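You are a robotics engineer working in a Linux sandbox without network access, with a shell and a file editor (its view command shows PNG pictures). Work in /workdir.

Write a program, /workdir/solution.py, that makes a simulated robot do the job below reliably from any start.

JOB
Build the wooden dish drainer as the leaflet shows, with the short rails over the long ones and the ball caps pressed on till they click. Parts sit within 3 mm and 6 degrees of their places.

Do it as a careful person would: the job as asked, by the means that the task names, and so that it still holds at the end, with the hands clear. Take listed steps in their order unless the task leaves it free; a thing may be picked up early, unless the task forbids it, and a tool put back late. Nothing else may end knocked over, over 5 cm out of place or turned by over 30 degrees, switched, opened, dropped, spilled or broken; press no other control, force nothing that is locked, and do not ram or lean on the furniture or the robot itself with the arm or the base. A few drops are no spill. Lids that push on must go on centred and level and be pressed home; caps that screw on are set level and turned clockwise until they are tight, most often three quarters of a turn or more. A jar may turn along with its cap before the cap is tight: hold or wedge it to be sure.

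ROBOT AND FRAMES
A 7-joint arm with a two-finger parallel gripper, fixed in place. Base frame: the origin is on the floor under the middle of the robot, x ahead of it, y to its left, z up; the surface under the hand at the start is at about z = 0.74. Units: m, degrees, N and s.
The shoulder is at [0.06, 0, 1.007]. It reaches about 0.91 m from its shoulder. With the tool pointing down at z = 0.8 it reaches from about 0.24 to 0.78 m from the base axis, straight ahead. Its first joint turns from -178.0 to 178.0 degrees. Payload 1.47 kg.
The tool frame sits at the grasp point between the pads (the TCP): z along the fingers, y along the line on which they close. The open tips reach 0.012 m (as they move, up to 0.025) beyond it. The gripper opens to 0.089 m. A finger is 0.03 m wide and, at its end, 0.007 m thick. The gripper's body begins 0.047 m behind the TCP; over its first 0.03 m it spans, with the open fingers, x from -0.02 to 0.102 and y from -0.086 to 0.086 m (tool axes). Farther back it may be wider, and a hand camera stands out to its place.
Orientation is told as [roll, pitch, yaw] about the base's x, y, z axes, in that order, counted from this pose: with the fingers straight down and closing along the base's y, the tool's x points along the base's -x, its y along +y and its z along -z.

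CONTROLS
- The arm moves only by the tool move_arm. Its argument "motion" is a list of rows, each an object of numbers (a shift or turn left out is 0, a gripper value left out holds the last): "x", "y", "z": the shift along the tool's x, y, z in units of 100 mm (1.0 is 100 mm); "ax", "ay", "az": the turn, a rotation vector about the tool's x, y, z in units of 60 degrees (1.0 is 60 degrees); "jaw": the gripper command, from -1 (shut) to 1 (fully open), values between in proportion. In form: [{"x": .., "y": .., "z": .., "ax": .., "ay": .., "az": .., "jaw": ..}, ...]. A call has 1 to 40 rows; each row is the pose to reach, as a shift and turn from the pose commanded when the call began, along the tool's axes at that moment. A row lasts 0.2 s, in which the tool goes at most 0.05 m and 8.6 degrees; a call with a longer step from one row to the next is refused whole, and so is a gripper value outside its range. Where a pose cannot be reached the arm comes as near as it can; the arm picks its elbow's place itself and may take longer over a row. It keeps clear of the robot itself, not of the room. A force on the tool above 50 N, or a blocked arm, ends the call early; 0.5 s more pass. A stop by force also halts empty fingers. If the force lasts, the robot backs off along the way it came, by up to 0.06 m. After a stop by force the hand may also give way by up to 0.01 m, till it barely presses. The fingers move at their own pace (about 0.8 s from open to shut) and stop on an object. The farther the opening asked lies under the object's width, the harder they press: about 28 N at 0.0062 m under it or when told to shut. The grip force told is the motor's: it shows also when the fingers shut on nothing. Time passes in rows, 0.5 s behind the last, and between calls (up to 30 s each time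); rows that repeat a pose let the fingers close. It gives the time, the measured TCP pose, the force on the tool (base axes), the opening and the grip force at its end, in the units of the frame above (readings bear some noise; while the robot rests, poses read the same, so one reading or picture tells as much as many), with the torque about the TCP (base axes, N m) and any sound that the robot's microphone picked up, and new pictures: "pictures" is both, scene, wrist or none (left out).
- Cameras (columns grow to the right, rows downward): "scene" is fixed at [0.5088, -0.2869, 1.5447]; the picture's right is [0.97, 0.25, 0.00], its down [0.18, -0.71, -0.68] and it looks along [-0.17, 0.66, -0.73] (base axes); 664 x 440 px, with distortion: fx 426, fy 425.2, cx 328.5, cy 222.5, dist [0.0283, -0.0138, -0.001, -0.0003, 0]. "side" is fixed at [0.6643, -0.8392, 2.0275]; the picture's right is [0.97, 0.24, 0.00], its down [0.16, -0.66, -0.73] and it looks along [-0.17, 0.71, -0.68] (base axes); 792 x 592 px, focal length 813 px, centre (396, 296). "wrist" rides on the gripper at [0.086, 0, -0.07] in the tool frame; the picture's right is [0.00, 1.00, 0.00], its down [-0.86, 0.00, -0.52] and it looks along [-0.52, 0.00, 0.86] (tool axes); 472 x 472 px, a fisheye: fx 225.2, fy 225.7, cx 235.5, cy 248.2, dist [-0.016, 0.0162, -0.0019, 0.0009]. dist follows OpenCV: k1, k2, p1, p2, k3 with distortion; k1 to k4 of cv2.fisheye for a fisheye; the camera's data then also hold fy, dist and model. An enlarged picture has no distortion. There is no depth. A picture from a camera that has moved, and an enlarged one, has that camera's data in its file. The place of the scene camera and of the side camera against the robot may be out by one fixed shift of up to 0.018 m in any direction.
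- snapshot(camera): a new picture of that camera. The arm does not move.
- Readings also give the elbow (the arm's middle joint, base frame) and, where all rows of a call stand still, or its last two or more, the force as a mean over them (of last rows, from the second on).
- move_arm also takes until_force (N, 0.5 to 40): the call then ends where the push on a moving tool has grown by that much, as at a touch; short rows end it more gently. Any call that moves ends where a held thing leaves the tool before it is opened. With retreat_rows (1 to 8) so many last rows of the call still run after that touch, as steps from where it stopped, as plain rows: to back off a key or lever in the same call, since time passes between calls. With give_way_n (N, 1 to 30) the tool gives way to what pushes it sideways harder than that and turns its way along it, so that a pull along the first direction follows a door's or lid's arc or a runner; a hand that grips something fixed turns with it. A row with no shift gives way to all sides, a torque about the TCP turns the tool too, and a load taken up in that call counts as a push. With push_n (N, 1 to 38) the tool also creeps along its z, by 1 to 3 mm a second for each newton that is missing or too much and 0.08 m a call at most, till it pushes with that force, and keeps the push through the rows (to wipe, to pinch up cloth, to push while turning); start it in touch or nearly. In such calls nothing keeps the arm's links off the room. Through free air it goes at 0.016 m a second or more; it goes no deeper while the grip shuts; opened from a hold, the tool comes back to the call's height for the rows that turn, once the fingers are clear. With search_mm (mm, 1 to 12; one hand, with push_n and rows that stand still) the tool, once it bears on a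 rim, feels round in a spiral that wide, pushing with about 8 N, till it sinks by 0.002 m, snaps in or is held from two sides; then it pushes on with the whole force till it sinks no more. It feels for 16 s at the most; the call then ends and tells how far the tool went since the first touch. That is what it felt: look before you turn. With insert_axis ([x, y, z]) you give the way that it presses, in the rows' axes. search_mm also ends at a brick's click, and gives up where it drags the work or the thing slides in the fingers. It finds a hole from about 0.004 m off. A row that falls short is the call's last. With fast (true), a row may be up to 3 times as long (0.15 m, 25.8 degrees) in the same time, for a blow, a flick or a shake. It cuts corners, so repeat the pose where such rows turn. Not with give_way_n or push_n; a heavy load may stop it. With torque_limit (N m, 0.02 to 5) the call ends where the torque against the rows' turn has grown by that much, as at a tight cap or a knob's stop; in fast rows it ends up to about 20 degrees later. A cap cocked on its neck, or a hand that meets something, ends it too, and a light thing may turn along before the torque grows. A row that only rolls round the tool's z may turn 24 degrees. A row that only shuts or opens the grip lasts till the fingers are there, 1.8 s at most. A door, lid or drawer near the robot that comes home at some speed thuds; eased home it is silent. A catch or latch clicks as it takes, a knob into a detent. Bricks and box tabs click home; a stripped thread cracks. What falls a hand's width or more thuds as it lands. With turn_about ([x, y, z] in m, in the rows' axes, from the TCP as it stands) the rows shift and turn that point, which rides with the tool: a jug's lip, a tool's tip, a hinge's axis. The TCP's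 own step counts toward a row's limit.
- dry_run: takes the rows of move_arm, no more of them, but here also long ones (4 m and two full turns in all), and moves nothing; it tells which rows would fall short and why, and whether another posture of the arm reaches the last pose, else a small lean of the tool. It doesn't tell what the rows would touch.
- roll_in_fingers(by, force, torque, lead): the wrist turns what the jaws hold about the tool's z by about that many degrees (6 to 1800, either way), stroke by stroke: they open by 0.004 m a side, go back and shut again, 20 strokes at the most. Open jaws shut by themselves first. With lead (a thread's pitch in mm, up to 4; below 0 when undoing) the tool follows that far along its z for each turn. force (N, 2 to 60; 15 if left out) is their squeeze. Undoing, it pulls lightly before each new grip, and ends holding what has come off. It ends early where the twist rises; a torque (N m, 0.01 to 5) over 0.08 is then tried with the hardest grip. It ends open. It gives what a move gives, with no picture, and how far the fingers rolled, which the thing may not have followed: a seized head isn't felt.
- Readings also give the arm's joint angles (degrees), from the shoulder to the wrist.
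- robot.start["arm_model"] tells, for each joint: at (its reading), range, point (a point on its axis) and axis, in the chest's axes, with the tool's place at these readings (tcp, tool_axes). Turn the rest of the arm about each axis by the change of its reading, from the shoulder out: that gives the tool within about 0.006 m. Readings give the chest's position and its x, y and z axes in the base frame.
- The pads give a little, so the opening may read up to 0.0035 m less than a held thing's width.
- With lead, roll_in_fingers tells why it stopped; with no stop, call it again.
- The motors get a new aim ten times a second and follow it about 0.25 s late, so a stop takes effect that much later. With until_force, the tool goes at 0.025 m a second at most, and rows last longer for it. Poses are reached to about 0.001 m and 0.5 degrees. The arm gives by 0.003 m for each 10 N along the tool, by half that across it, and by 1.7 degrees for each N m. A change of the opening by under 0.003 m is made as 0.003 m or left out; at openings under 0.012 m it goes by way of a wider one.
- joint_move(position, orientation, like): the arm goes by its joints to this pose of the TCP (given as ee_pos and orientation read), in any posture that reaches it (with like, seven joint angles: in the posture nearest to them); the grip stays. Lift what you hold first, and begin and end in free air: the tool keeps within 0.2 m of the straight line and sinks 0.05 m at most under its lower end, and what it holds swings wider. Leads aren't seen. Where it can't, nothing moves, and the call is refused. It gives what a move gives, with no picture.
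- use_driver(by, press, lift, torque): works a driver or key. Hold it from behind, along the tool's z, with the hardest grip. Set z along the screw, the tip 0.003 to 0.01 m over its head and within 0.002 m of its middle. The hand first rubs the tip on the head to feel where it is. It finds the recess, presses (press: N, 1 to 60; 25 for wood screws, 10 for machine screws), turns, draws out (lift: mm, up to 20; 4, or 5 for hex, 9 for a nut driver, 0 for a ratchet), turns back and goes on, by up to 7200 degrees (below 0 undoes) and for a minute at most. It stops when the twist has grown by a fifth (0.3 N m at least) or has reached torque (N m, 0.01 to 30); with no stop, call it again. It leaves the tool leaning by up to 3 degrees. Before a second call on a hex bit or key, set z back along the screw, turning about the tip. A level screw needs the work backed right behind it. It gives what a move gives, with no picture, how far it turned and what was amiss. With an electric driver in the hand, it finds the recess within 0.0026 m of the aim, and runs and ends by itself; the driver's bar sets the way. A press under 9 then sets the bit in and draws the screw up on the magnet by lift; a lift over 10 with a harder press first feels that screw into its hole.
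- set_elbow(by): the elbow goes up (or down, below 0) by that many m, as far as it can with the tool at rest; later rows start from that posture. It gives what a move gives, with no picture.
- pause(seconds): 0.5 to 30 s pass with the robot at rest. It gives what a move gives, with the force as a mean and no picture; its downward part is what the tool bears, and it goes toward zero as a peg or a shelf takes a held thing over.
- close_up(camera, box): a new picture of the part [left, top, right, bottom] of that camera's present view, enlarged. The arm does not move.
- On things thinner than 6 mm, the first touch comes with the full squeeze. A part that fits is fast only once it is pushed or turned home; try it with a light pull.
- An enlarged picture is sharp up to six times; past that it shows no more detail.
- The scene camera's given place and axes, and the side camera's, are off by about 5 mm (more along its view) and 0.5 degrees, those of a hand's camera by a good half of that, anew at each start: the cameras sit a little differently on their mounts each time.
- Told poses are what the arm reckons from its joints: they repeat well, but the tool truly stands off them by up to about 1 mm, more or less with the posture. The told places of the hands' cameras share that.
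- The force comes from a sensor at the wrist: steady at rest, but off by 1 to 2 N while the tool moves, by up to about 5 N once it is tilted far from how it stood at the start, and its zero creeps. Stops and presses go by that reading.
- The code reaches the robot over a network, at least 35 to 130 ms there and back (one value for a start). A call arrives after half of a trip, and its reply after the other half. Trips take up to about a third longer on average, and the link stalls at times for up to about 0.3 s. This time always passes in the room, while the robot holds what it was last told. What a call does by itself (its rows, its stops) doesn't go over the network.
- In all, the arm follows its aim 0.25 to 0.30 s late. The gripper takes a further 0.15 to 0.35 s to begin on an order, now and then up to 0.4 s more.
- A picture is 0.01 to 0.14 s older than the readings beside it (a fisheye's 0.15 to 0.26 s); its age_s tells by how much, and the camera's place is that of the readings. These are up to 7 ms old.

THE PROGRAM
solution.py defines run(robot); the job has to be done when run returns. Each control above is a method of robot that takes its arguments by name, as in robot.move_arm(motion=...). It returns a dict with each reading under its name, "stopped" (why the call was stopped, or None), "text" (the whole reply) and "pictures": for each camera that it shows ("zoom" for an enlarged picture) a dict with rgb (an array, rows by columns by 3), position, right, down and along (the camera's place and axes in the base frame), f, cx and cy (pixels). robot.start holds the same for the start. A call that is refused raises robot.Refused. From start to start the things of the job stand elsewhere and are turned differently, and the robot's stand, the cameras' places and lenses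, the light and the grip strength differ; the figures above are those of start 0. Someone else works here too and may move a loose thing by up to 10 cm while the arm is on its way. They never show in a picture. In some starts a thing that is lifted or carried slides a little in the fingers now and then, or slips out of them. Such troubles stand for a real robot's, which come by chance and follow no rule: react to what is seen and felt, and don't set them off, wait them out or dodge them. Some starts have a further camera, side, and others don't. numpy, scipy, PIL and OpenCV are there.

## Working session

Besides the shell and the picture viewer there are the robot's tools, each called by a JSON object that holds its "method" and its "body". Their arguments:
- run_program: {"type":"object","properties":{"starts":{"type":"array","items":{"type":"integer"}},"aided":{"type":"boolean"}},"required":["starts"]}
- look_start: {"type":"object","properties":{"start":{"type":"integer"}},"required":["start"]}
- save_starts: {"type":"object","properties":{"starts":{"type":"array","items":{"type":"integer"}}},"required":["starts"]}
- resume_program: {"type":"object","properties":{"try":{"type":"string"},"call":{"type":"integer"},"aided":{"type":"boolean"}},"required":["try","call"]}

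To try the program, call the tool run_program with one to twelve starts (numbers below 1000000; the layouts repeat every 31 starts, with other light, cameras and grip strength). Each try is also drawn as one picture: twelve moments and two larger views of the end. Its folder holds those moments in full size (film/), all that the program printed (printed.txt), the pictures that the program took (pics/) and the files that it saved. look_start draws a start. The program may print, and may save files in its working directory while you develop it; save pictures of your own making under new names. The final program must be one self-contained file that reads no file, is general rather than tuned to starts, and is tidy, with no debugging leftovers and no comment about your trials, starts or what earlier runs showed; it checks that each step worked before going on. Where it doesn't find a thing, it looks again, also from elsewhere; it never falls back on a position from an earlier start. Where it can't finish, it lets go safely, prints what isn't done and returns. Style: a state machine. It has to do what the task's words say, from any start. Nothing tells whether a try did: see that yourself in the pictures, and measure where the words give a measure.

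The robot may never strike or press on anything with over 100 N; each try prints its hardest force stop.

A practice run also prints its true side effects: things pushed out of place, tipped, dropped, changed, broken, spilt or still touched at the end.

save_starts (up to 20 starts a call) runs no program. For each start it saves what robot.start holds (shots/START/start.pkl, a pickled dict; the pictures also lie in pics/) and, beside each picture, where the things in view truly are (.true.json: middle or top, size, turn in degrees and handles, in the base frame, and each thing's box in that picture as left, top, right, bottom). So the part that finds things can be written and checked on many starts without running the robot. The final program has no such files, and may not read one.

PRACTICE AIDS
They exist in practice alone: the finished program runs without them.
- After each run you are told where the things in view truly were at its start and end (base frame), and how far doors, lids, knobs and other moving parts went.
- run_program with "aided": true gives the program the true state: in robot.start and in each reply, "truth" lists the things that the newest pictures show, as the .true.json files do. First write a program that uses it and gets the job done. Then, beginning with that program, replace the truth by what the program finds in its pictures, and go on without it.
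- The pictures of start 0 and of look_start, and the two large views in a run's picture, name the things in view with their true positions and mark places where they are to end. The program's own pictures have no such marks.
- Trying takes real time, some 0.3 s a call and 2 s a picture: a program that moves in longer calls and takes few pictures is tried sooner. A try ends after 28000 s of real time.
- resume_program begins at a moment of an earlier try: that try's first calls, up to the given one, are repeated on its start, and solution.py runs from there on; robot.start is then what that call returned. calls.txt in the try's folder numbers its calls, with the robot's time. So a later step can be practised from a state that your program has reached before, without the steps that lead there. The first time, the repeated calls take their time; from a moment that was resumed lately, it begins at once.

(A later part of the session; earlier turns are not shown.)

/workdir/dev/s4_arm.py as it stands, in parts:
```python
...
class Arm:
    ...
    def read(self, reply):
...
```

{"method": "run_program", "body": {"starts": [0,2,3,4,5,6], "aided": true}}

```text
start 0: the program ran to its end; ended at 407 s after 255 calls; force stops 0; side effects: none; picture: runs/011_start0/film.png
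truly, at the start (base frame, m): drilled drainer board middle [0.341, 0.489, 0.752], turned -40.0 degrees; plate peg middle [0.463, 0.258, 0.807], turned -45.0 degrees; plate peg middle [0.513, 0.208, 0.807], turned -45.0 degrees; plate peg middle [0.562, 0.159, 0.807], turned -45.0 degrees; plate peg middle [0.506, 0.3, 0.807], turned -45.0 degrees; plate peg middle [0.555, 0.251, 0.807], turned -45.0 degrees; plate peg middle [0.605, 0.201, 0.807], turned -45.0 degrees; corner post middle [0.55, 0.369, 0.8], turned -45.0 degrees; corner post middle [0.591, 0.328, 0.8], turned -45.0 degrees; corner post middle [0.632, 0.287, 0.8], turned -45.0 degrees; corner post middle [0.673, 0.246, 0.8], turned -45.0 degrees; long rail middle [-0.01, 0.739, 0.767], turned 59.0 degrees; short rail middle [0.038, 0.71, 0.767], turned 59.0 degrees; long rail middle [0.086, 0.681, 0.767], turned 59.0 degrees; short rail middle [0.134, 0.652, 0.767], turned 59.0 degrees; cutlery pot middle [0.482, 0.121, 0.807], turned 156.0 degrees
truly, at the end (base frame, m): drilled drainer board middle [0.341, 0.489, 0.752], turned -40.0 degrees; plate peg middle [0.333, 0.548, 0.801], turned 35.0 degrees; plate peg middle [0.248, 0.515, 0.801], turned -11.0 degrees; plate peg middle [0.315, 0.458, 0.801], turned 50.0 degrees; plate peg middle [0.3, 0.576, 0.801], turned -11.0 degrees; plate peg middle [0.367, 0.52, 0.801], turned 35.0 degrees; plate peg middle [0.282, 0.487, 0.801], turned 50.0 degrees; corner post middle [0.306, 0.652, 0.794], turned 50.0 degrees; corner post middle [0.508, 0.482, 0.794], turned -10.0 degrees; corner post middle [0.175, 0.496, 0.794], turned 140.0 degrees; corner post middle [0.376, 0.325, 0.794], turned -10.0 degrees; long rail middle [0.275, 0.411, 0.815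], turned 140.0 degrees; short rail middle [0.038, 0.71, 0.767], turned 59.0 degrees; long rail middle [0.408, 0.567, 0.815], turned 140.0 degrees; short rail middle [0.135, 0.651, 0.767], turned 59.0 degrees; cutlery pot middle [0.482, 0.121, 0.807], turned 156.0 degrees
crash Setback('stopped in row 5: the held thing left the tool; the commanded pose is now the measured one'

start 2: the program ran to its end; ended at 452 s after 298 calls; force stops 0; side effects: none; picture: runs/011_start2/film.png
truly, at the start (base frame, m): drilled drainer board middle [0.526, 0.03, 0.752], turned -93.0 degrees; plate peg middle [0.46, -0.195, 0.807], turned -90.0 degrees; plate peg middle [0.46, -0.265, 0.807], turned -90.0 degrees; plate peg middle [0.46, -0.335, 0.807], turned -90.0 degrees; plate peg middle [0.52, -0.195, 0.807], turned -90.0 degrees; plate peg middle [0.52, -0.265, 0.807], turned -90.0 degrees; plate peg middle [0.52, -0.335, 0.807], turned -90.0 degrees; corner post middle [0.6, -0.178, 0.8], turned -90.0 degrees; corner post middle [0.6, -0.236, 0.8], turned -90.0 degrees; corner post middle [0.6, -0.294, 0.8], turned -90.0 degrees; corner post middle [0.6, -0.352, 0.8], turned -90.0 degrees; long rail middle [0.467, 0.478, 0.767], turned 4.0 degrees; short rail middle [0.472, 0.422, 0.767], turned 4.0 degrees; long rail middle [0.476, 0.367, 0.767], turned 4.0 degrees; short rail middle [0.481, 0.311, 0.767], turned 4.0 degrees; cutlery pot middle [0.369, -0.3, 0.807], turned 162.0 degrees
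truly, at the end (base frame, m): drilled drainer board middle [0.526, 0.03, 0.752], turned -93.0 degrees; plate peg middle [0.568, 0.072, 0.801], turned -3.0 degrees; plate peg middle [0.49, 0.12, 0.801], turned -48.0 degrees; plate peg middle [0.486, 0.032, 0.801], turned 12.0 degrees; plate peg middle [0.57, 0.116, 0.801], turned -48.0 degrees; plate peg middle [0.566, 0.028, 0.801], turned -3.0 degrees; plate peg middle [0.488, 0.076, 0.801], turned -2.0 degrees; corner post middle [0.634, 0.157, 0.794], turned 0.0 degrees; corner post middle [0.621, -0.107, 0.794], turned -33.0 degrees; corner post middle [0.431, 0.167, 0.794], turned 87.0 degrees; corner post middle [0.417, -0.097, 0.794], turned -78.0 degrees; long rail middle [0.425, 0.036, 0.815], turned -93.0 degrees; short rail middle [0.519, -0.102, 0.825], turned -3.0 degrees; long rail middle [0.628, 0.024, 0.815], turned -93.0 degrees; short rail middle [0.533, 0.162, 0.825], turned -3.0 degrees; cutlery pot middle [0.523, -0.042, 0.801], turned 129.0 degrees

start 3: the program ran to its end; ended at 492 s after 309 calls; force stops 0; side effects: none; picture: runs/011_start3/film.png
truly, at the start (base frame, m): drilled drainer board middle [0.47, 0.407, 0.752], turned -35.0 degrees; plate peg middle [0.605, 0.187, 0.807], turned -45.0 degrees; plate peg middle [0.654, 0.138, 0.807], turned -45.0 degrees; plate peg middle [0.704, 0.088, 0.807], turned -45.0 degrees; plate peg middle [0.647, 0.23, 0.807], turned -45.0 degrees; plate peg middle [0.697, 0.18, 0.807], turned -45.0 degrees; plate peg middle [0.746, 0.131, 0.807], turned -45.0 degrees; corner post middle [0.692, 0.298, 0.8], turned -45.0 degrees; corner post middle [0.733, 0.257, 0.8], turned -45.0 degrees; corner post middle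 [0.774, 0.216, 0.8], turned -45.0 degrees; corner post middle [0.815, 0.175, 0.8], turned -45.0 degrees; long rail middle [0.148, 0.663, 0.767], turned 39.0 degrees; short rail middle [0.184, 0.62, 0.767], turned 39.0 degrees; long rail middle [0.219, 0.576, 0.767], turned 39.0 degrees; short rail middle [0.254, 0.532, 0.767], turned 39.0 degrees; cutlery pot middle [0.633, 0.032, 0.807], turned -45.0 degrees
truly, at the end (base frame, m): drilled drainer board middle [0.47, 0.407, 0.752], turned -35.0 degrees; plate peg middle [0.456, 0.465, 0.801], turned 55.0 degrees; plate peg middle [0.374, 0.425, 0.801], turned -5.0 degrees; plate peg middle [0.447, 0.375, 0.801], turned -65.0 degrees; plate peg middle [0.42, 0.49, 0.801], turned -5.0 degrees; plate peg middle [0.492, 0.44, 0.801], turned -64.0 degrees; plate peg middle [0.411, 0.4, 0.801], turned -80.0 degrees; corner post middle [0.42, 0.566, 0.794], turned 56.0 degrees; corner post middle [0.636, 0.415, 0.794], turned -50.0 degrees; corner post middle [0.303, 0.4, 0.794], turned -50.0 degrees; corner post middle [0.519, 0.248, 0.794], turned 26.0 degrees; long rail middle [0.411, 0.324, 0.815], turned 145.0 degrees; short rail middle [0.578, 0.332, 0.825], turned 55.0 degrees; long rail middle [0.529, 0.491, 0.815], turned 145.0 degrees; short rail middle [0.362, 0.483, 0.825], turned 55.0 degrees; cutlery pot middle [0.53, 0.365, 0.801], turned -65.0 degrees

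start 4: the program ran to its end; ended at 437 s after 278 calls; force stops 0; side effects: none; picture: runs/011_start4/film.png
truly, at the start (base frame, m): drilled drainer board middle [0.437, 0.092, 0.752], turned -86.0 degrees; plate peg middle [0.41, -0.145, 0.807], turned -90.0 degrees; plate peg middle [0.41, -0.215, 0.807], turned -90.0 degrees; plate peg middle [0.41, -0.285, 0.807], turned -90.0 degrees; plate peg middle [0.47, -0.145, 0.807], turned -90.0 degrees; plate peg middle [0.47, -0.215, 0.807], turned -90.0 degrees; plate peg middle [0.47, -0.285, 0.807], turned -90.0 degrees; corner post middle [0.55, -0.128, 0.8], turned -90.0 degrees; corner post middle [0.55, -0.186, 0.8], turned -90.0 degrees; corner post middle [0.55, -0.244, 0.8], turned -90.0 degrees; corner post middle [0.55, -0.302, 0.8], turned -90.0 degrees; long rail middle [0.434, 0.522, 0.767], turned -9.0 degrees; short rail middle [0.426, 0.466, 0.767], turned -9.0 degrees; long rail middle [0.417, 0.411, 0.767], turned -9.0 degrees; short rail middle [0.408, 0.356, 0.767], turned -9.0 degrees; cutlery pot middle [0.343, -0.219, 0.807], turned -54.0 degrees
truly, at the end (base frame, m): drilled drainer board middle [0.436, 0.091, 0.752], turned -85.0 degrees; plate peg middle [0.469, 0.182, 0.801], turned -40.0 degrees; plate peg middle [0.476, 0.095, 0.801], turned -10.0 degrees; plate peg middle [0.393, 0.132, 0.801], turned 5.0 degrees; plate peg middle [0.473, 0.138, 0.801], turned -11.0 degrees; plate peg middle [0.389, 0.176, 0.801], turned -26.0 degrees; plate peg middle [0.397, 0.088, 0.801], turned 4.0 degrees; corner post middle [0.528, 0.231, 0.794], turned 4.0 degrees; corner post middle [0.548, -0.032, 0.794], turned -55.0 degrees; corner post middle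 [0.324, 0.215, 0.794], turned 98.0 degrees; corner post middle [0.345, -0.048, 0.794], turned -70.0 degrees; long rail middle [0.334, 0.084, 0.815], turned -86.0 degrees; short rail middle [0.468, 0.385, 0.766], turned -13.0 degrees; long rail middle [0.538, 0.099, 0.815], turned -85.0 degrees; short rail middle [0.425, 0.223, 0.825], turned 4.0 degrees; cutlery pot middle [0.343, -0.219, 0.807], turned -54.0 degrees
crash Setback('stopped in row 7: the held thing left the tool; the commanded pose is now the measured one'

start 5: the program ran to its end; ended at 436 s after 282 calls; force stops 0; side effects: none; picture: runs/011_start5/film.png
truly, at the start (base frame, m): drilled drainer board middle [0.423, 0.454, 0.752], turned -48.0 degrees; plate peg middle [0.569, 0.223, 0.807], turned -45.0 degrees; plate peg middle [0.619, 0.173, 0.807], turned -45.0 degrees; plate peg middle [0.668, 0.124, 0.807], turned -45.0 degrees; plate peg middle [0.612, 0.265, 0.807], turned -45.0 degrees; plate peg middle [0.661, 0.216, 0.807], turned -45.0 degrees; plate peg middle [0.711, 0.166, 0.807], turned -45.0 degrees; corner post middle [0.656, 0.334, 0.8], turned -45.0 degrees; corner post middle [0.697, 0.293, 0.8], turned -45.0 degrees; corner post middle [0.738, 0.252, 0.8], turned -45.0 degrees; corner post middle [0.779, 0.211, 0.8], turned -45.0 degrees; long rail middle [0.125, 0.752, 0.767], turned 43.0 degrees; short rail middle [0.163, 0.712, 0.767], turned 43.0 degrees; long rail middle [0.201, 0.671, 0.767], turned 43.0 degrees; short rail middle [0.24, 0.63, 0.767], turned 43.0 degrees; cutlery pot middle [0.584, 0.085, 0.807], turned 114.0 degrees
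truly, at the end (base frame, m): drilled drainer board middle [0.423, 0.454, 0.752], turned -48.0 degrees; plate peg middle [0.423, 0.514, 0.801], turned 27.0 degrees; plate peg middle [0.334, 0.493, 0.801], turned -3.0 degrees; plate peg middle [0.393, 0.427, 0.801], turned 42.0 degrees; plate peg middle [0.394, 0.546, 0.801], turned -18.0 degrees; plate peg middle [0.453, 0.481, 0.801], turned 42.0 degrees; plate peg middle [0.364, 0.46, 0.801], turned 42.0 degrees; corner post middle [0.41, 0.621, 0.794], turned 43.0 degrees; corner post middle [0.588, 0.425, 0.794], turned 27.0 degrees; corner post middle [0.259, 0.484, 0.794], turned 12.0 degrees; corner post middle [0.436, 0.288, 0.794], turned 43.0 degrees; long rail middle [0.348, 0.386, 0.815], turned 132.0 degrees; short rail middle [0.512, 0.357, 0.825], turned 42.0 degrees; long rail middle [0.5, 0.523, 0.815], turned 132.0 degrees; short rail middle [0.335, 0.552, 0.825], turned 42.0 degrees; cutlery pot middle [0.584, 0.085, 0.807], turned 114.0 degrees
crash Setback('not there')

start 6: the program ran to its end; ended at 474 s after 304 calls; force stops 0; side effects: none; picture: runs/011_start6/film.png
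truly, at the start (base frame, m): drilled drainer board middle [0.421, 0.444, 0.752], turned -43.0 degrees; plate peg middle [0.569, 0.223, 0.807], turned -45.0 degrees; plate peg middle [0.619, 0.173, 0.807], turned -45.0 degrees; plate peg middle [0.668, 0.124, 0.807], turned -45.0 degrees; plate peg middle [0.612, 0.265, 0.807], turned -45.0 degrees; plate peg middle [0.661, 0.216, 0.807], turned -45.0 degrees; plate peg middle [0.711, 0.166, 0.807], turned -45.0 degrees; corner post middle [0.656, 0.334, 0.8], turned -45.0 degrees; corner post middle [0.697, 0.293, 0.8], turned -45.0 degrees; corner post middle [0.738, 0.252, 0.8], turned -45.0 degrees; corner post middle [0.779, 0.211, 0.8], turned -45.0 degrees; long rail middle [0.122, 0.734, 0.767], turned 36.0 degrees; short rail middle [0.155, 0.689, 0.767], turned 36.0 degrees; long rail middle [0.188, 0.644, 0.767], turned 36.0 degrees; short rail middle [0.221, 0.598, 0.767], turned 36.0 degrees; cutlery pot middle [0.578, 0.08, 0.807], turned -171.0 degrees
truly, at the end (base frame, m): drilled drainer board middle [0.421, 0.445, 0.752], turned -43.0 degrees; plate peg middle [0.416, 0.504, 0.801], turned 32.0 degrees; plate peg middle [0.33, 0.475, 0.801], turned 2.0 degrees; plate peg middle [0.394, 0.415, 0.801], turned 47.0 degrees; plate peg middle [0.384, 0.533, 0.801], turned -13.0 degrees; plate peg middle [0.448, 0.474, 0.801], turned 47.0 degrees; plate peg middle [0.362, 0.445, 0.801], turned 47.0 degrees; corner post middle [0.394, 0.609, 0.794], turned 49.0 degrees; corner post middle [0.588, 0.43, 0.794], turned 18.0 degrees; corner post middle [0.256, 0.46, 0.794], turned 17.0 degrees; corner post middle [0.449, 0.28, 0.794], turned -87.0 degrees; long rail middle [0.352, 0.371, 0.815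], turned 137.0 degrees; short rail middle [0.518, 0.356, 0.825], turned 47.0 degrees; long rail middle [0.491, 0.52, 0.815], turned 137.0 degrees; short rail middle [0.325, 0.534, 0.825], turned 47.0 degrees; cutlery pot middle [0.475, 0.396, 0.801], turned 146.0 degrees
```

```bash
cd /workdir; grep -h "cpu" runs/011_*/debug.txt; grep -n "PRESS\|SEARCH\|!!\|eased" runs/011_*/debug.txt | cut -c1-220; for s in 0 4 5; do echo "--- $s"; grep -v "^  File\|^    " runs/011_start$s/debug.txt | tail -16| cut -c1-220; done
```

```text
cpu 31.7493 calls 255
cpu 35.1913 calls 298
cpu 34.8816 calls 309
cpu 32.6721 calls 278
cpu 34.1134 calls 282
cpu 34.7704 calls 304
runs/011_start0/debug.txt:98:PRESS None [ 0.49  1.76 -0.35] [-0.58 -1.38  4.48]
runs/011_start0/debug.txt:99:eased [ 0.0892 -0.0406 -0.1498] [0.34 0.66 1.27]
runs/011_start0/debug.txt:146:PRESS None [ 0.03  1.39 -0.07] [-0.74 -0.95  4.26]
runs/011_start0/debug.txt:147:eased [0.0347 0.0899 0.1318] [-0.51  1.14  0.42]
runs/011_start0/debug.txt:298:   !! call 255 move_arm stopped in row 5: the held thing left the tool; the commanded pose is now the measured one [] []
runs/011_start2/debug.txt:121:PRESS None [1.63 0.92 0.39] [-1.22  0.25  5.03]
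runs/011_start2/debug.txt:122:eased [-0.1749  0.4221  0.8881] [ 1.36 -0.07  0.16]
runs/011_start3/debug.txt:75:PRESS None [ 1.33  0.02 -0.05] [-0.79 -1.01  3.72]
runs/011_start3/debug.txt:76:eased [ 0.0253 -0.3751 -0.151 ] [0.52 0.12 0.96]
runs/011_start3/debug.txt:169:PRESS None [-0.1275 -0.0354 -0.0458] [-0.66 -1.11  4.45]
runs/011_start3/debug.txt:170:eased [-0.3275 -0.4354  0.0542] [0.28 0.73 0.84]
runs/011_start3/debug.txt:217:PRESS None [-0.0872 -0.1071  0.1686] [-0.89 -1.85  5.27]
runs/011_start3/debug.txt:218:eased [-0.3872 -1.0071  0.1686] [1.22 2.14 1.38]
runs/011_start4/debug.txt:190:PRESS None [ 0.5955 -0.1393  0.1194] [-1.56  0.17  4.52]
runs/011_start4/debug.txt:191:eased [-0.0045  0.0607 -0.1806] [ 0.89 -0.24  0.34]
runs/011_start4/debug.txt:215:PRESS None [-0.57  0.96  5.17] [-0.2   1.33  2.54]
runs/011_start4/debug.txt:216:eased [-0.87  1.06  5.27] [1.39 0.45 0.12]
runs/011_start4/debug.txt:240:PRESS None [ 0.0247 -0.0613  0.2429] [-1.24  1.03  5.01]
runs/011_start4/debug.txt:241:eased [-0.8753  0.0387  0.2429] [1.13 0.21 0.58]
runs/011_start4/debug.txt:325:   !! call 278 move_arm stopped in row 7: the held thing left the tool; the commanded pose is now the measured one [] []
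runs/011_start6/debug.txt:167:PRESS None [-0.1961 -0.4453 -0.1861] [-0.43 -0.8   2.42]
runs/011_start6/debug.txt:168:eased [-0.4961 -0.4453  0.7139] [ 0.13  0.34 -0.34]
runs/011_start6/debug.txt:238:PRESS None [0.2039 0.075  0.0976] [-1.33 -1.6   4.12]
runs/011_start6/debug.txt:239:eased [-0.2961 -0.525   0.5976] [1.11 0.62 0.16]
--- 0
board [ 0.28  0.13  0.    0.    0.   -0.06] [0.07 0.12 0.   0.   0.   0.07] 102 0.7234
fit long rail [0.2766 0.4104 0.8103] [ 0.73 -0.08  0.27 -0.17  0.01  0.02] [0.08 0.14 0.19 0.91 0.09 0.02] 165 0.6445
   pic 48 tilt 0.2 TRUE-est [-1.6  0.6 -0.3] tilt 0 yaw 140.0
== choose 394.9 [ 42.4   5.3  10.6 129.   12.3  46.1  84.7]
== approach 394.9 [ 42.4   5.3  10.6 129.   12.3  46.1  84.7]
hold short rail [ 83.48   0.66   0.78   0.    -0.   -24.9 ]
fit short rail [0.1347 0.6521 0.762 ] [0.73 0.24 0.   0.   0.   0.16] [0.05 0.03 0.   0.   0.   0.02] 214 0.8168
   pic 49 tilt 0.0 TRUE-est [-0.7 -0.1  0. ] tilt 0 yaw 59.0
== pick 400.3 [ 67.5  48.3  23.8  75.1 -20.3  60.7  35.7]
down None [-0.0485 -0.1732  0.1819] [ 0.2 -0.4  0.3]
shut 0.024 [ 0.13 -0.32  0.29] [0.08 0.02 0.  ]
   !! call 255 move_arm stopped in row 5: the held thing left the tool; the commanded pose is now the measured one [] []
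CRASH Traceback (most recent call last):
<run_path>.Setback: stopped in row 5: the held thing left the tool; the commanded pose is now the measured one

cpu 31.7493 calls 255
--- 4
   pic 52 tilt 0.7 TRUE-est [ 0.4 -0.2  1.7] tilt 0 yaw 4.0
== choose 423.8 [ 17.9  -3.4  13.4 132.5   1.1  50.4  26.2]
== approach 423.8 [ 17.9  -3.4  13.4 132.5   1.1  50.4  26.2]
hold short rail [ 49.44   0.61   0.78   0.    -0.   -58.55]
fit short rail [0.4256 0.4661 0.762 ] [0.58 0.25 0.   0.   0.   0.22] [0.06 0.03 0.   0.   0.   0.02] 203 0.7575
   pic 53 tilt 0.0 TRUE-est [ 0.4 -0.1  0. ] tilt 0 yaw -9.0
== pick 427.8 [ 37.4  36.8  14.9  92.1 -10.8  52.5  65. ]
down None [-0.539   0.6225  1.0819] [0.2 0.2 0.4]
shut 0.0239 [0.29 0.24 0.51] [-0.05  0.04  0.  ]
== carry 434.9 [ 37.7  36.6  14.5  92.7 -11.   51.6  65.2]
goal [-5.27  0.42  0.84  0.33 -0.15  9.84]
   !! call 278 move_arm stopped in row 7: the held thing left the tool; the commanded pose is now the measured one [] []
CRASH Traceback (most recent call last):
<run_path>.Setback: stopped in row 7: the held thing left the tool; the commanded pose is now the measured one

cpu 32.6721 calls 278
--- 5
== insert 423.2 [ 20.6  19.4  18.8 110.7  -8.   41.2   1.7]
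over [ 0.13  0.27 24.16] 0.2362 [ 0.28  0.04 -0.11]
in stopped in row 11: the force o [ 0.2309  0.1705 -0.5418] [-0.08 -0.04  0.81]
== release 429.0 [ 21.3  23.4  17.9 112.2 -10.3  35.8   3.2]
board [ 0.46 -0.27  0.    0.    0.   -0.05] [0.15 0.13 0.   0.   0.   0.11] 70 0.7292
fit short rail [0.5108 0.3566 0.8185] [-0.45 -0.54 -1.35  0.05  0.27 -0.04] [0.15 0.2  0.22 1.24 0.18 0.03] 112 0.56
   pic 56 tilt 0.3 TRUE-est [1.1 0.4 1.6] tilt 0 yaw 42.0
== choose 432.2 [ 20.5  20.   19.  110.9  -8.5  40.4   2.1]
== approach 432.2 [ 20.5  20.   19.  110.9  -8.5  40.4   2.1]
hold cutlery pot [10.14  0.52  0.86  0.   -0.    4.86]
fit cutlery pot [0.5773 0.0922 0.752 ] [ 0.78 -0.27  0.    0.    0.    0.  ] [0.06 0.05 0.   0.   0.   0.  ] 69 0.1597
   pic 57 tilt 0.0 TRUE-est [ 6.7 -7.2  0. ] tilt 0 yaw 114.0
CRASH Traceback (most recent call last):
<run_path>.Setback: not there

cpu 34.1134 calls 282
```

View /workdir/runs/011_start4/film.png

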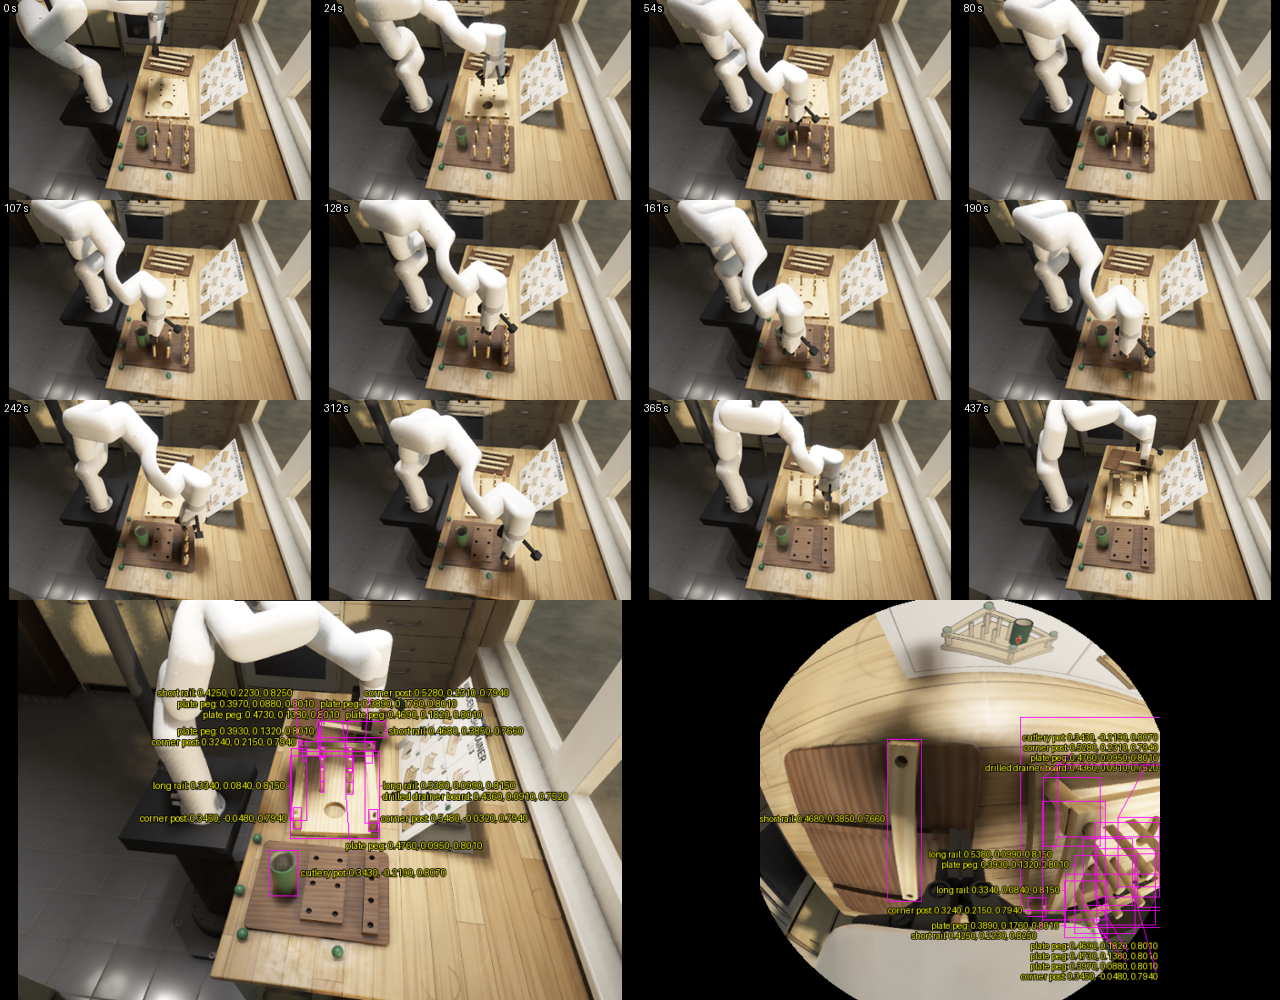

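```bash
cd /workdir; cat > dev/slides.py <<'E'
import sys,re,glob
import numpy as np
for f in sorted(glob.glob(f'runs/{sys.argv[1]}_*/debug.txt')):
    L=open(f).read().split('\n'); print(f)
    for i,l in enumerate(L):
        if l.startswith('== align'):
            j=i+2
            ch=[np.array(x.split(),float) for x in re.findall(r'\[(.*?)\]',L[j])]
            ch2=[np.array(x.split(),float) for x in re.findall(r'\[(.*?)\]',L[j+2])]
            print('  ',L[j].split('[')[0][4:].ljust(12),ch[1][[0,2,4]],ch[2][[0,2,4]],L[j].split(']')[-1],'| tight',ch2[1],L[j+2].split(']')[-1],L[j+3][7:])
E
python3 dev/slides.py 011 | cut -c1-200 | head -48
```

```text
runs/011_start0/debug.txt
   peg          [ 0.77 -0.46 -0.34] [0.59 0.46 0.23]  117 0.65 | tight [ 0.17  0.46  0.05 -0.02 -0.12  0.  ]  121 0.6648 3 tilt 0.2 TRUE-est [-0.7  0.5  0.4] tilt 0 yaw -10.0
   peg          [-0.22  0.47  0.15] [0.6  0.48 0.23]  123 0.6758 | tight [0.11 0.21 0.21 0.17 0.02 0.  ]  119 0.6134 7 tilt 0.2 TRUE-est [-0.3  0.1  0.2] tilt 0 yaw 35.0
   peg          [ 0.75 -1.25 -0.48] [0.61 0.48 0.23]  112 0.6257 | tight [ 0.07  0.28 -0.6  -0.11 -0.24  0.  ]  120 0.6522 11 tilt 0.2 TRUE-est [-0.8  0.3 -0.1] tilt 0 yaw 35.0
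   peg          [ 3.94 -5.62 -0.99] [0.65 0.48 0.26]  112 0.6188 | tight [ 0.1   0.19 -0.25 -0.17 -0.18  0.  ]  118 0.6448 15 tilt 0.3 TRUE-est [-0.8 -0.  -0.1] tilt 0 yaw -11.0
   peg          [-0.4  -0.02 -0.24] [0.62 0.5  0.24]  121 0.6836 | tight [-0.11  0.32 -0.27 -0.08 -0.33  0.  ]  117 0.6464 19 tilt 0.4 TRUE-est [-0.8 -0.6 -0.2] tilt 0 yaw 50.0
   peg          [ 0.06 -0.13 -0.31] [0.61 0.48 0.23]  118 0.6519 | tight [-0.07  0.27 -0.03 -0.02 -0.25 -0.  ]  117 0.6429 23 tilt 0.5 TRUE-est [-0.9  0.2 -0.3] tilt 0 yaw 50.0
   post         [-0.38 -0.1   0.27] [0.26 0.19 0.18]  149 0.7095 | tight [-0.23  0.46 -0.21 -0.11  0.16 -0.02]  151 0.719 27 tilt 0.1 TRUE-est [-0.3  0.6  0.3] tilt 0 yaw 50.0
   post         [-0.42 -0.36  0.63] [0.26 0.18 0.24]  128 0.6598 | tight [-0.18  0.03 -0.55 -0.34  0.23  0.  ]  123 0.6474 31 tilt 0.5 TRUE-est [-0.2  0.2  0.3] tilt 0 yaw -10.0
   post         [-1.53 -0.06  0.3 ] [0.26 0.19 0.23]  123 0.6373 | tight [-1.22 -0.05 -0.07 -0.19  0.01 -0.  ]  119 0.592 35 tilt 0.2 TRUE-est [-0.3 -0.4 -0.1] tilt 0 yaw 140.0
   post         [ 3.96 -6.12 -0.08] [0.38 0.28 0.31]  71 0.461 | tight [ 0.05  0.28 -0.24 -0.44  0.05  0.  ]  143 0.7371 39 tilt 0.5 TRUE-est [-1.4 -0.2 -0.3] tilt 0 yaw -10.0
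   long rail    [0.81 0.75 0.08] [0.06 0.16 0.05]  220 0.6962 | tight [ 0.75 -0.12  0.58  0.01  0.13 -0.05]  216 0.6835 43 tilt 0.1 TRUE-est [-0.7  0.6  0.1] tilt 1 yaw 140.0
   long rail    [ 0.51  1.54 -0.22] [0.06 0.15 0.05]  221 0.7129 | tight [ 0.5  -0.32  1.27  0.01 -0.14 -0.21]  223 0.7147 47 tilt 0.3 TRUE-est [-1.1  0.2 -0.8] tilt 0 yaw 140.0
runs/011_start2/debug.txt
   peg          [ 0.27 -0.34 -0.43] [0.61 0.47 0.24]  124 0.6966 | tight [ 0.09  0.58 -0.16 -0.16 -0.29 -0.  ]  125 0.6868 3 tilt 0.3 TRUE-est [-0.2  0.4 -0.1] tilt 0 yaw -48.0
   peg          [-0.2  -0.29 -0.42] [0.62 0.49 0.24]  107 0.5912 | tight [-0.31  0.24 -0.09 -0.24 -0.4   0.  ]  107 0.5722 7 tilt 0.6 TRUE-est [ 0.3 -0.7 -0.1] tilt 0 yaw -3.0
   peg          [-0.3  -0.22 -0.19] [0.65 0.5  0.25]  121 0.676 | tight [-0.02  0.31 -0.31 -0.14 -0.31 -0.  ]  118 0.6484 11 tilt 0.7 TRUE-est [-0.4 -0.4 -0.2] tilt 0 yaw -3.0
   peg          [ 1.26 -3.05 -0.54] [0.77 0.54 0.31]  104 0.5843 | tight [-0.23  0.37 -0.24 -0.36 -0.24 -0.  ]  120 0.6593 15 tilt 0.2 TRUE-est [-1.   0.2 -0.4] tilt 0 yaw -48.0
   peg          [-1.53  0.16 -0.1 ] [0.65 0.52 0.25]  111 0.6201 | tight [-0.5   0.33 -0.49 -0.07 -0.4  -0.  ]  109 0.5956 19 tilt 0.6 TRUE-est [ 0.2 -0.4 -0.6] tilt 0 yaw -3.0
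   peg          [-2.14  0.5   0.14] [0.64 0.5  0.24]  126 0.7 | tight [-0.87  0.12 -0.48 -0.07 -0.31 -0.  ]  119 0.598 23 tilt 0.4 TRUE-est [ 0.4 -0.3  0.1] tilt 0 yaw 12.0
   post         [-1.2   0.84 -0.09] [0.27 0.19 0.22]  138 0.7077 | tight [-0.9   0.63  0.64 -0.05 -0.27  0.  ]  138 0.7077 27 tilt 0.4 TRUE-est [-0.3  0.2 -0.5] tilt 0 yaw 0.0
   post         [-0.48 -0.12  0.05] [0.26 0.17 0.22]  122 0.6321 | tight [-0.35  0.5  -0.19  0.03 -0.01 -0.  ]  120 0.6218 31 tilt 0.1 TRUE-est [-0.7  0.2 -0.1] tilt 0 yaw -33.0
   post         [-1.64 -0.09 -0.07] [0.25 0.18 0.21]  137 0.699 | tight [-1.56  0.16  0.02 -0.35 -0.18 -0.  ]  127 0.6225 35 tilt 0.6 TRUE-est [ 0.8 -0.5  0. ] tilt 0 yaw 87.0
   post         [ 0.4   0.2  -0.27] [0.26 0.17 0.22]  132 0.6735 | tight [ 0.28  0.61  0.28 -0.02 -0.15 -0.  ]  137 0.699 39 tilt 0.2 TRUE-est [-0.4  0.7 -0. ] tilt 0 yaw -78.0
   long rail    [ 0.52  1.22 -0.19] [0.51 0.48 0.21]  132 0.6471 | tight [ 0.1   0.11  0.48 -0.1  -0.19  0.29]  127 0.6225 43 tilt 0.3 TRUE-est [ 0.  -0.5  0.3] tilt 0 yaw -93.0
   long rail    [ 0.38 -0.24 -0.12] [0.08 0.13 0.05]  279 0.6549 | tight [ 0.36  0.07 -0.23 -0.03 -0.12 -0.06]  276 0.6479 47 tilt 0.2 TRUE-est [0.2 0.5 0.1] tilt 0 yaw -93.0
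   short rail   [ 1.12  0.66 -0.53] [0.14 0.15 0.1 ]  159 0.6023 | tight [ 0.76  0.22  0.34 -0.03 -0.28  0.12]  157 0.5947 51 tilt 0.1 TRUE-est [-0.6  0.2 -0.3] tilt 0 yaw -3.0
   short rail   [0.1  0.13 0.1 ] [0.05 0.19 0.09]  138 0.6079 | tight [ 0.1   0.67  0.12 -0.09  0.1   0.05]  137 0.6035 55 tilt 0.2 TRUE-est [-0.7 -0.2  0.2] tilt 0 yaw -3.0
   cutlery pot  [-0.01  0.42  0.22] [0.07 0.07 0.05]  220 0.4564 | tight [ 0.06  0.1   0.27 -0.25  0.14 -0.01]  214 0.444 59 tilt 0.7 TRUE-est [-0.2  0.5  0.2] tilt 0 yaw 129.0
runs/011_start3/debug.txt
   peg          [-0.16 -0.03 -0.13] [0.6  0.47 0.24]  131 0.736 | tight [-0.11  0.53 -0.05 -0.02 -0.14  0.  ]  134 0.7444 3 tilt 0.3 TRUE-est [-0.4 -0.2 -0.6] tilt 0 yaw -5.0
   peg          [-2.86  1.53  0.6 ] [0.66 0.52 0.25]  124 0.6927 | tight [-0.73  0.38  0.08 -0.08 -0.22 -0.  ]  108 0.6 7 tilt 0.3 TRUE-est [-0.5  0.   0.7] tilt 0 yaw 54.0
   peg          [ 3.34 -2.   -1.17] [0.6  0.46 0.23]  105 0.5497 | tight [ 0.38  0.31  0.15 -0.06 -0.05  0.  ]  105 0.5469 11 tilt 0.5 TRUE-est [-0.4  0.   0.4] tilt 0 yaw -65.0
   peg          [ 0.25 -0.68 -0.4 ] [0.59 0.45 0.23]  139 0.768 | tight [-0.25  0.36 -0.29 -0.02 -0.2   0.  ]  141 0.7747 15 tilt 0.4 TRUE-est [-0.   0.7 -0.4] tilt 0 yaw -5.0
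   peg          [-0.27  0.89  0.01] [0.56 0.44 0.18]  126 0.63 | tight [ 0.14  0.23  0.54 -0.32 -0.11 -0.05]  120 0.597 19 tilt 0.6 TRUE-est [0.3 0.8 0.3] tilt 1 yaw -80.0
   peg          [-2.06  2.41  0.87] [0.66 0.52 0.25]  114 0.5672 | tight [ 0.33 -0.05  0.5  -0.15  0.02  0.  ]  109 0.5396 23 tilt 0.2 TRUE-est [-0.2 -0.1 -0.1] tilt 0 yaw -65.0
   post         [-0.53  0.07  0.04] [0.28 0.21 0.18]  152 0.707 | tight [-0.4   0.36 -0.03  0.07 -0.04  0.02]  150 0.6944 27 tilt 0.1 TRUE-est [ 0.4 -0.2  0.2] tilt 0 yaw 55.0
   post         [-0.16  0.07  0.01] [0.29 0.22 0.19]  148 0.6884 | tight [-0.15  0.46  0.03 -0.09 -0.05 -0.01]  146 0.6791 31 tilt 0.2 TRUE-est [-0.2  0.4  0.1] tilt 0 yaw -50.0
   post         [-0.01 -0.16  0.29] [0.23 0.2  0.14]  178 0.7417 | tight [-0.03  0.25 -0.19 -0.11  0.21 -0.03]  183 0.7205 35 tilt 0.2 TRUE-est [-0.3  0.7 -0.5] tilt 0 yaw -50.0
   post         [-0.05 -0.1  -0.2 ] [0.24 0.2  0.13]  165 0.7333 | tight [-0.08  0.75 -0.04  0.07 -0.12  0.05]  170 0.7359 39 tilt 0.1 TRUE-est [-0.4 -0.7  0.3] tilt 0 yaw 25.0
   long rail    [-0.05  0.54 -0.08] [0.11 0.26 0.17]  113 0.528 | tight [-0.16  0.3   0.84 -0.05  0.19  0.34]  115 0.5275 43 tilt 0.2 TRUE-est [ 0.  -0.5  0.7] tilt 0 yaw 145.0
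   long rail    [ 0.7  -0.24  0.04] [0.08 0.15 0.06]  189 0.6058 | tight [ 0.68 -0.09 -0.21 -0.03  0.03 -0.22]  189 0.6058 47 tilt 0.1 TRUE-est [-0.1  0.9 -0.5] tilt 0 yaw 145.0
   short rail   [ 0.41  0.34 -0.22] [0.13 0.16 0.11]  174 0.6744 | tight [ 0.27  0.25  0.19 -0.04 -0.11  0.04]  173 0.6705 51 tilt 0.1 TRUE-est [-0.4 -0.5 -0.1] tilt 0 yaw 55.0
   short rail   [-0.01 -0.16  0.05] [0.06 0.21 0.09]  141 0.6211 | tight [-0.01  0.55 -0.11 -0.05  0.03  0.04]  141 0.6211 55 tilt 0.2 TRUE-est [-0.3  0.4 -0. ] tilt 0 yaw 55.0
   cutlery pot  [ 0.47 -0.75  0.02] [0.08 0.08 0.06]  229 0.4702 | tight [ 0.31  0.2  -0.13 -0.09  0.11 -0.  ]  277 0.5676 59 tilt 0.1 TRUE-est [-0.7 -0.3 -0.3] tilt 0 yaw -65.0
runs/011_start4/debug.txt
   peg          [ 1.64 -1.44 -1.01] [0.62 0.49 0.24]  119 0.6467 | tight [-0.1  -0.01 -0.09 -0.02 -0.27 -0.  ]  128 0.6214 3 tilt 0.4 TRUE-est [ 0.6  0.3 -0.1] tilt 0 yaw -41.0
   peg          [ 0.85 -0.7  -0.33] [0.62 0.5  0.24]  116 0.6444 | tight [ 0.15 -0.56 -0.12  0.   -0.07  0.  ]  118 0.6413 7 tilt 0.2 TRUE-est [ 0.6 -0.1 -0. ] tilt 0 yaw -11.0
```

```bash
cd /workdir; python3 dev/slides.py 011 | cut -c1-200 | sed -n 49,100p | awk '{print}' | sed 's/  */ /g' | cut -c1-170; sed -n 205,222p runs/011_start4/debug.txt | cut -c1-200
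```

```text
 peg [-0.09 -0.35 -0.1 ] [0.63 0.5 0.24] 118 0.6484 | tight [-0.4 -0.19 -0.1 -0.24 0. -0. ] 126 0.6176 11 tilt 0.3 TRUE-est [-0.2 0.4 -0.3] tilt 0 yaw -11.0
 peg [ 1.55 -1.18 -0.57] [0.6 0.49 0.23] 122 0.6703 | tight [ 0.22 -0.18 -0.08 -0.07 -0.09 0. ] 133 0.6552 15 tilt 0.1 TRUE-est [ 0.1 0.3 -0.4] tilt 0 yaw -26.0
 peg [-2.03 1.34 0.44] [0.67 0.53 0.25] 120 0.6742 | tight [-0.46 -0.42 -0.03 0.09 -0.1 0. ] 110 0.618 19 tilt 0.1 TRUE-est [ 0.4 0.7 -0.3] tilt 0 yaw 5.0
 peg [-1.64 1.2 0.29] [0.65 0.52 0.25] 128 0.7072 | tight [-0.41 -0.01 0.11 0.23 -0.13 -0. ] 129 0.6615 23 tilt 0.1 TRUE-est [1. 0.4 0. ] tilt 0 yaw 4.0
 post [ 3.7 -4.4 -1.69] [0.39 0.27 0.29] 87 0.4915 | tight [-0.22 -0.12 0.01 -0.11 -0.27 -0. ] 135 0.675 27 tilt 0.3 TRUE-est [0.1 0.4 0. ] tilt 0 yaw 4.0
 post [ 0.05 -0.17 0.28] [0.27 0.18 0.22] 129 0.6615 | tight [ 0.09 -0.25 -0.22 -0.24 0.1 0. ] 128 0.6531 31 tilt 0.4 TRUE-est [-0.6 -0.5 0.4] tilt 0 yaw -55.0
 post [-0.75 2.65 -0.5 ] [0.29 0.22 0.23] 127 0.648 | tight [ 0.39 -0.53 -0.37 -0.08 0.17 -0. ] 77 0.399 35 tilt 0.4 TRUE-est [ 0.9 -0.7 -2.5] tilt 0 yaw 97.0
 post [ 0.43 -0.71 -0.2 ] [0.28 0.18 0.22] 145 0.7143 | tight [ 0.18 -0.05 -0.54 -0.22 -0.01 -0. ] 145 0.7143 39 tilt 0.1 TRUE-est [ 0.2 -0.6 -0.5] tilt 0 yaw -70.0
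 long rail [ 0.54 0.26 -0.05] [0.09 0.13 0.05] 206 0.6754 | tight [ 0.42 -0.54 0.23 0.02 -0.02 0.08] 212 0.6951 43 tilt 0.2 TRUE-est [-0.6 0.2 0.3] tilt 0 yaw -86.0
 long rail [ 0.3 0.03 -0.06] [0.09 0.16 0.06] 195 0.6393 | tight [ 0.28 -0.35 0.02 -0. -0.05 -0.12] 194 0.6361 47 tilt 0.1 TRUE-est [ 0.2 -0.1 -0.1] tilt 0 yaw -86.0
 short rail [ 0.6 0.01 -0.52] [0.14 0.16 0.11] 136 0.5231 | tight [ 0.35 -0.14 -0.2 0.01 -0.34 -0.01] 133 0.5076 51 tilt 0.7 TRUE-est [ 0.3 -0.1 -0.5] tilt 1 yaw 4.0
runs/011_start5/debug.txt
 peg [-1.17 -3.71 2.15] [0.91 0.65 0.36] 108 0.6279 | tight [ 0.53 -0.44 0.29 0.21 0.13 0. ] 118 0.6629 3 tilt 0.2 TRUE-est [ 1.3 -0. 0.1] tilt 0 yaw -18.0
 peg [-0.28 0.58 0.91] [0.67 0.54 0.26] 115 0.6534 | tight [ 0.18 -0.54 0.04 -0.27 -0.04 0. ] 107 0.5847 7 tilt 0.2 TRUE-est [ 1. 0.2 -0.2] tilt 0 yaw 27.0
 peg [-0.25 0.3 -0.02] [0.67 0.53 0.25] 128 0.7356 | tight [-0.02 -0.58 0.06 -0.27 -0.09 0. ] 120 0.6742 11 tilt 0.6 TRUE-est [ 0.8 -0.1 -0. ] tilt 0 yaw 42.0
 peg [ 0.45 -1.72 0.28] [0.76 0.57 0.3 ] 115 0.6534 | tight [ 0.11 -0.58 0. -0.05 0.02 -0. ] 128 0.7232 15 tilt 0.2 TRUE-est [0.7 0.2 0. ] tilt 0 yaw -3.0
 peg [ 0.91 -0.34 -0.16] [0.63 0.5 0.24] 117 0.6686 | tight [ 0.54 -0.52 -0.02 -0.11 -0.03 0. ] 117 0.65 19 tilt 0.1 TRUE-est [ 0.8 0.4 -0.1] tilt 0 yaw 42.0
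 peg [0.26 0.47 0.17] [0.67 0.53 0.25] 130 0.7429 | tight [ 0.43 -0.5 0.27 -0.09 0.12 0. ] 129 0.7371 23 tilt 0.2 TRUE-est [0.5 0.3 0.6] tilt 0 yaw 42.0
 post [0.14 0.1 0.34] [0.33 0.25 0.2 ] 139 0.7056 | tight [ 0.3 -0.78 -0.06 -0. 0.22 -0.01] 134 0.67 27 tilt 0.4 TRUE-est [ 1. -0.5 -0.2] tilt 0 yaw 43.0
 post [-0.27 0.27 0.37] [0.28 0.22 0.18] 146 0.7122 | tight [-0.18 -0.62 0.12 -0.2 0.11 -0.05] 151 0.7366 31 tilt 0.2 TRUE-est [ 0.7 -0.4 -0.5] tilt 0 yaw 27.0
 post [ 7.84 -9.3 -2.74] [0.31 0.24 0.19] 82 0.4184 | tight [-0.68 -0.43 -0.4 -0.07 -0.14 -0.02] 161 0.7352 35 tilt 0.2 TRUE-est [ 0.6 0.2 -0.9] tilt 0 yaw 12.0
 post [ 1.26 -0.45 0.02] [0.25 0.22 0.14] 163 0.6966 | tight [ 0.86 -0.53 -0.19 -0.1 0.07 -0.05] 159 0.6737 39 tilt 0.1 TRUE-est [ 1.3 -0.2 -0.1] tilt 0 yaw 43.0
 long rail [-0.06 0.45 -0.29] [0.07 0.17 0.05] 206 0.6581 | tight [-0.06 0.44 0.32 -0.02 -0.25 -0. ] 210 0.6646 43 tilt 0.2 TRUE-est [0.6 0.5 0.1] tilt 0 yaw 132.0
 long rail [-0.64 0.12 -0.21] [0.05 0.16 0.05] 233 0.7327 | tight [-0.62 -0.1 0.09 0. -0.2 -0.27] 236 0.7421 47 tilt 0.3 TRUE-est [ 0.8 0.2 -0.5] tilt 0 yaw 132.0
 short rail [-0.08 0.26 -0.3 ] [0.12 0.15 0.1 ] 156 0.5932 | tight [-0.03 -0.18 0.14 0.03 -0.24 -0. ] 157 0.5947 51 tilt 0.4 TRUE-est [ 0.6 -0.4 0.6] tilt 0 yaw 42.0
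 short rail [ 0.95 1.31 -1.24] [0.24 0.37 0.26] 82 0.474 | tight [-0.08 -0.54 0.39 0.05 -0.37 -0.06] 66 0.3815 55 tilt 0.2 TRUE-est [ 0.3 -0.5 0.6] tilt 0 yaw 42.0
runs/011_start6/debug.txt
 peg [ 1.97 -1.54 -0.94] [0.65 0.5 0.25] 122 0.6893 | tight [ 0.12 -0.48 -0.04 -0.05 -0.27 0. ] 124 0.6889 3 tilt 0.3 TRUE-est [-0.3 -1.2 0.5] tilt 0 yaw -13.0
 peg [-0.61 0.45 -0.05] [0.63 0.48 0.24] 115 0.5808 | tight [-0.2 -0. 0.12 -0.32 -0.18 -0. ] 113 0.5707 7 tilt 0.4 TRUE-est [ 0.6 -0.7 0.4] tilt 0 yaw 32.0
 peg [ 0.05 0.32 -0.1 ] [0.63 0.48 0.24] 127 0.6287 | tight [ 0.1 -0.18 0.26 -0.19 -0.1 0. ] 118 0.5842 11 tilt 0.2 TRUE-est [ 0.6 -1.2 0.6] tilt 0 yaw 47.0
 peg [ 1.23 -0.56 -0.5 ] [0.61 0.46 0.24] 127 0.694 | tight [ 0.16 -0.26 0.23 -0.31 -0.08 0. ] 119 0.5833 15 tilt 0.5 TRUE-est [ 0.1 -0.6 0.2] tilt 1 yaw 2.0
 peg [-0.19 1.04 0.01] [0.63 0.49 0.24] 118 0.6277 | tight [ 0.26 0. 0.68 -0.35 -0.14 0. ] 127 0.6414 19 tilt 0.3 TRUE-est [ 0.4 -0.3 0.8] tilt 0 yaw 47.0
 peg [ 1.41 -2.67 0.04] [0.79 0.55 0.31] 94 0.5193 | tight [ 0.28 -0.05 0.23 -0.22 -0.08 0. ] 112 0.6154 23 tilt 0.4 TRUE-est [-0.3 -0.4 -0.1] tilt 0 yaw 47.0
 post [0.61 0.06 0.4 ] [0.3 0.21 0.2 ] 142 0.6794 | tight [ 0.42 -0.26 0.06 -0.22 0.18 -0.04] 141 0.6714 27 tilt 0.3 TRUE-est [ 0.7 -0.4 0.5] tilt 0 yaw 47.0
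 post [0.16 0.03 0.29] [0.3 0.22 0.2 ] 128 0.6275 | tight [ 0.21 -0.74 -0.05 -0.04 0.13 -0.02] 126 0.6117 31 tilt 0.2 TRUE-est [ 0.6 -1.3 0.7] tilt 0 yaw 17.0
 post [ 5.49 -5.87 -1. ] [0.39 0.25 0.25] 93 0.4559 | tight [ 0.16 -0.21 0.05 -0.16 0.02 -0.03] 150 0.6608 35 tilt 0.1 TRUE-est [-0.1 -1.2 0.6] tilt 0 yaw 17.0
 post [-1.12 1.03 1.05] [0.26 0.22 0.15] 135 0.5649 | tight [-0.06 -0.3 -0.12 -0.06 0.17 -0.03] 146 0.6109 39 tilt 0.1 TRUE-est [-0.2 -0.6 0.1] tilt 0 yaw -88.0
 long rail [-0.41 0.44 -0.13] [0.08 0.13 0.05] 279 0.6739 | tight [-0.26 -0.33 0.39 0.03 -0.14 0.01] 267 0.6449 43 tilt 0.2 TRUE-est [-0.4 -0.9 -0.1] tilt 0 yaw 137.0
 long rail [ 0.02 0.07 -0.11] [0.06 0.16 0.05] 218 0.701 | tight [ 0. -0.25 0.08 0.06 -0.11 0.15] 218 0.701 47 tilt 0.1 TRUE-est [-0.1 0.1 -0.4] tilt 0 yaw 137.0
 short rail [ 0.11 0.57 -0.1 ] [0.11 0.15 0.1 ] 167 0.6473 | tight [ 0.02 -0.35 0.45 0.02 -0.01 0.06] 173 0.6705 51 tilt 0.1 TRUE-est [ 0.5 -1.4 -0.1] tilt 0 yaw 47.0
 short rail [ 1.34 1.21 -1.93] [0.27 0.44 0.32] 82 0.4633 | tight [-0.3 -0.36 0.8 0.03 -0.25 0. ] 66 0.3646 55 tilt 0.4 TRUE-est [-0.2 -1.4 0. ] tilt 0 yaw 47.0
 cutlery pot [ 0.44 -1.53 -0.69] [0.07 0.06 0.04] 244 0.5073 | tight [-0.58 -0.35 0.31 0.01 -0.08 0. ] 238 0.4887 59 tilt 0.2 TRUE-est [ 0.2 -0.7 0.3] tilt 0 yaw 146.0
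goal [39.05  0.34  0.81 -0.26 -0.12 70.34]
== align 291.4 [ 23.5 -12.9  16.1 152.9   5.6  39.8 -74.3]
board [ 0.1  -0.09  0.    0.    0.    0.47] [0.11 0.13 0.   0.   0.   0.06] 65 0.6633
fit post [0.3245 0.2142 0.782 ] [-0.75 -0.52  2.65 -0.15 -0.5  -0.  ] [0.29 0.03 0.22 0.06 0.23 0.3 ] 127 0.648
   pic 34 tilt 0.3 TRUE-est [0.5 0.5 0.5] tilt 0 yaw 97.0
fit post [0.3238 0.2159 0.785 ] [ 0.39 -0.53 -0.37 -0.08  0.17 -0.  ] [0.25 0.04 0.19 0.07 0.19 0.3 ] 77 0.399
   pic 35 tilt 0.4 TRUE-est [ 0.9 -0.7 -2.5] tilt 0 yaw 97.0
== insert 291.4 [ 23.5 -12.9  16.1 152.9   5.6  39.8 -74.3]
over [ 0.53  0.46 19.77] 0.3219 [ 0.26 -0.16  0.46]
in stopped in row 3: the force on [ 0.23  1.06 16.37] [-0.16  0.56  0.34]
PRESS None [-0.57  0.96  5.17] [-0.2   1.33  2.54]
eased [-0.87  1.06  5.27] [1.39 0.45 0.12]
== release 300.9 [ 23.1  -7.8  16.7 154.9   4.4  32.4 -73.3]
board [-0.29 -0.7   0.    0.    0.   -0.16] [0.11 0.14 0.   0.   0.   0.08] 95 0.6884
fit post [0.3239 0.2142 0.7475] [ 0.6   0.37 -0.46  0.01  0.15  0.  ] [0.16 0.08 0.45 0.08 0.16 0.  ] 187 0.748
   pic 36 tilt 0.1 TRUE-est [ 0.1  0.9 -0. ] tilt 0 yaw 97.0
== choose 305.1 [ 24.2 -19.3  14.9 150.2   6.7  48.5 -75.3]
== approach 305.1 [ 24.2 -19.3  14.9 150.2   6.7  48.5 -75.3]
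```

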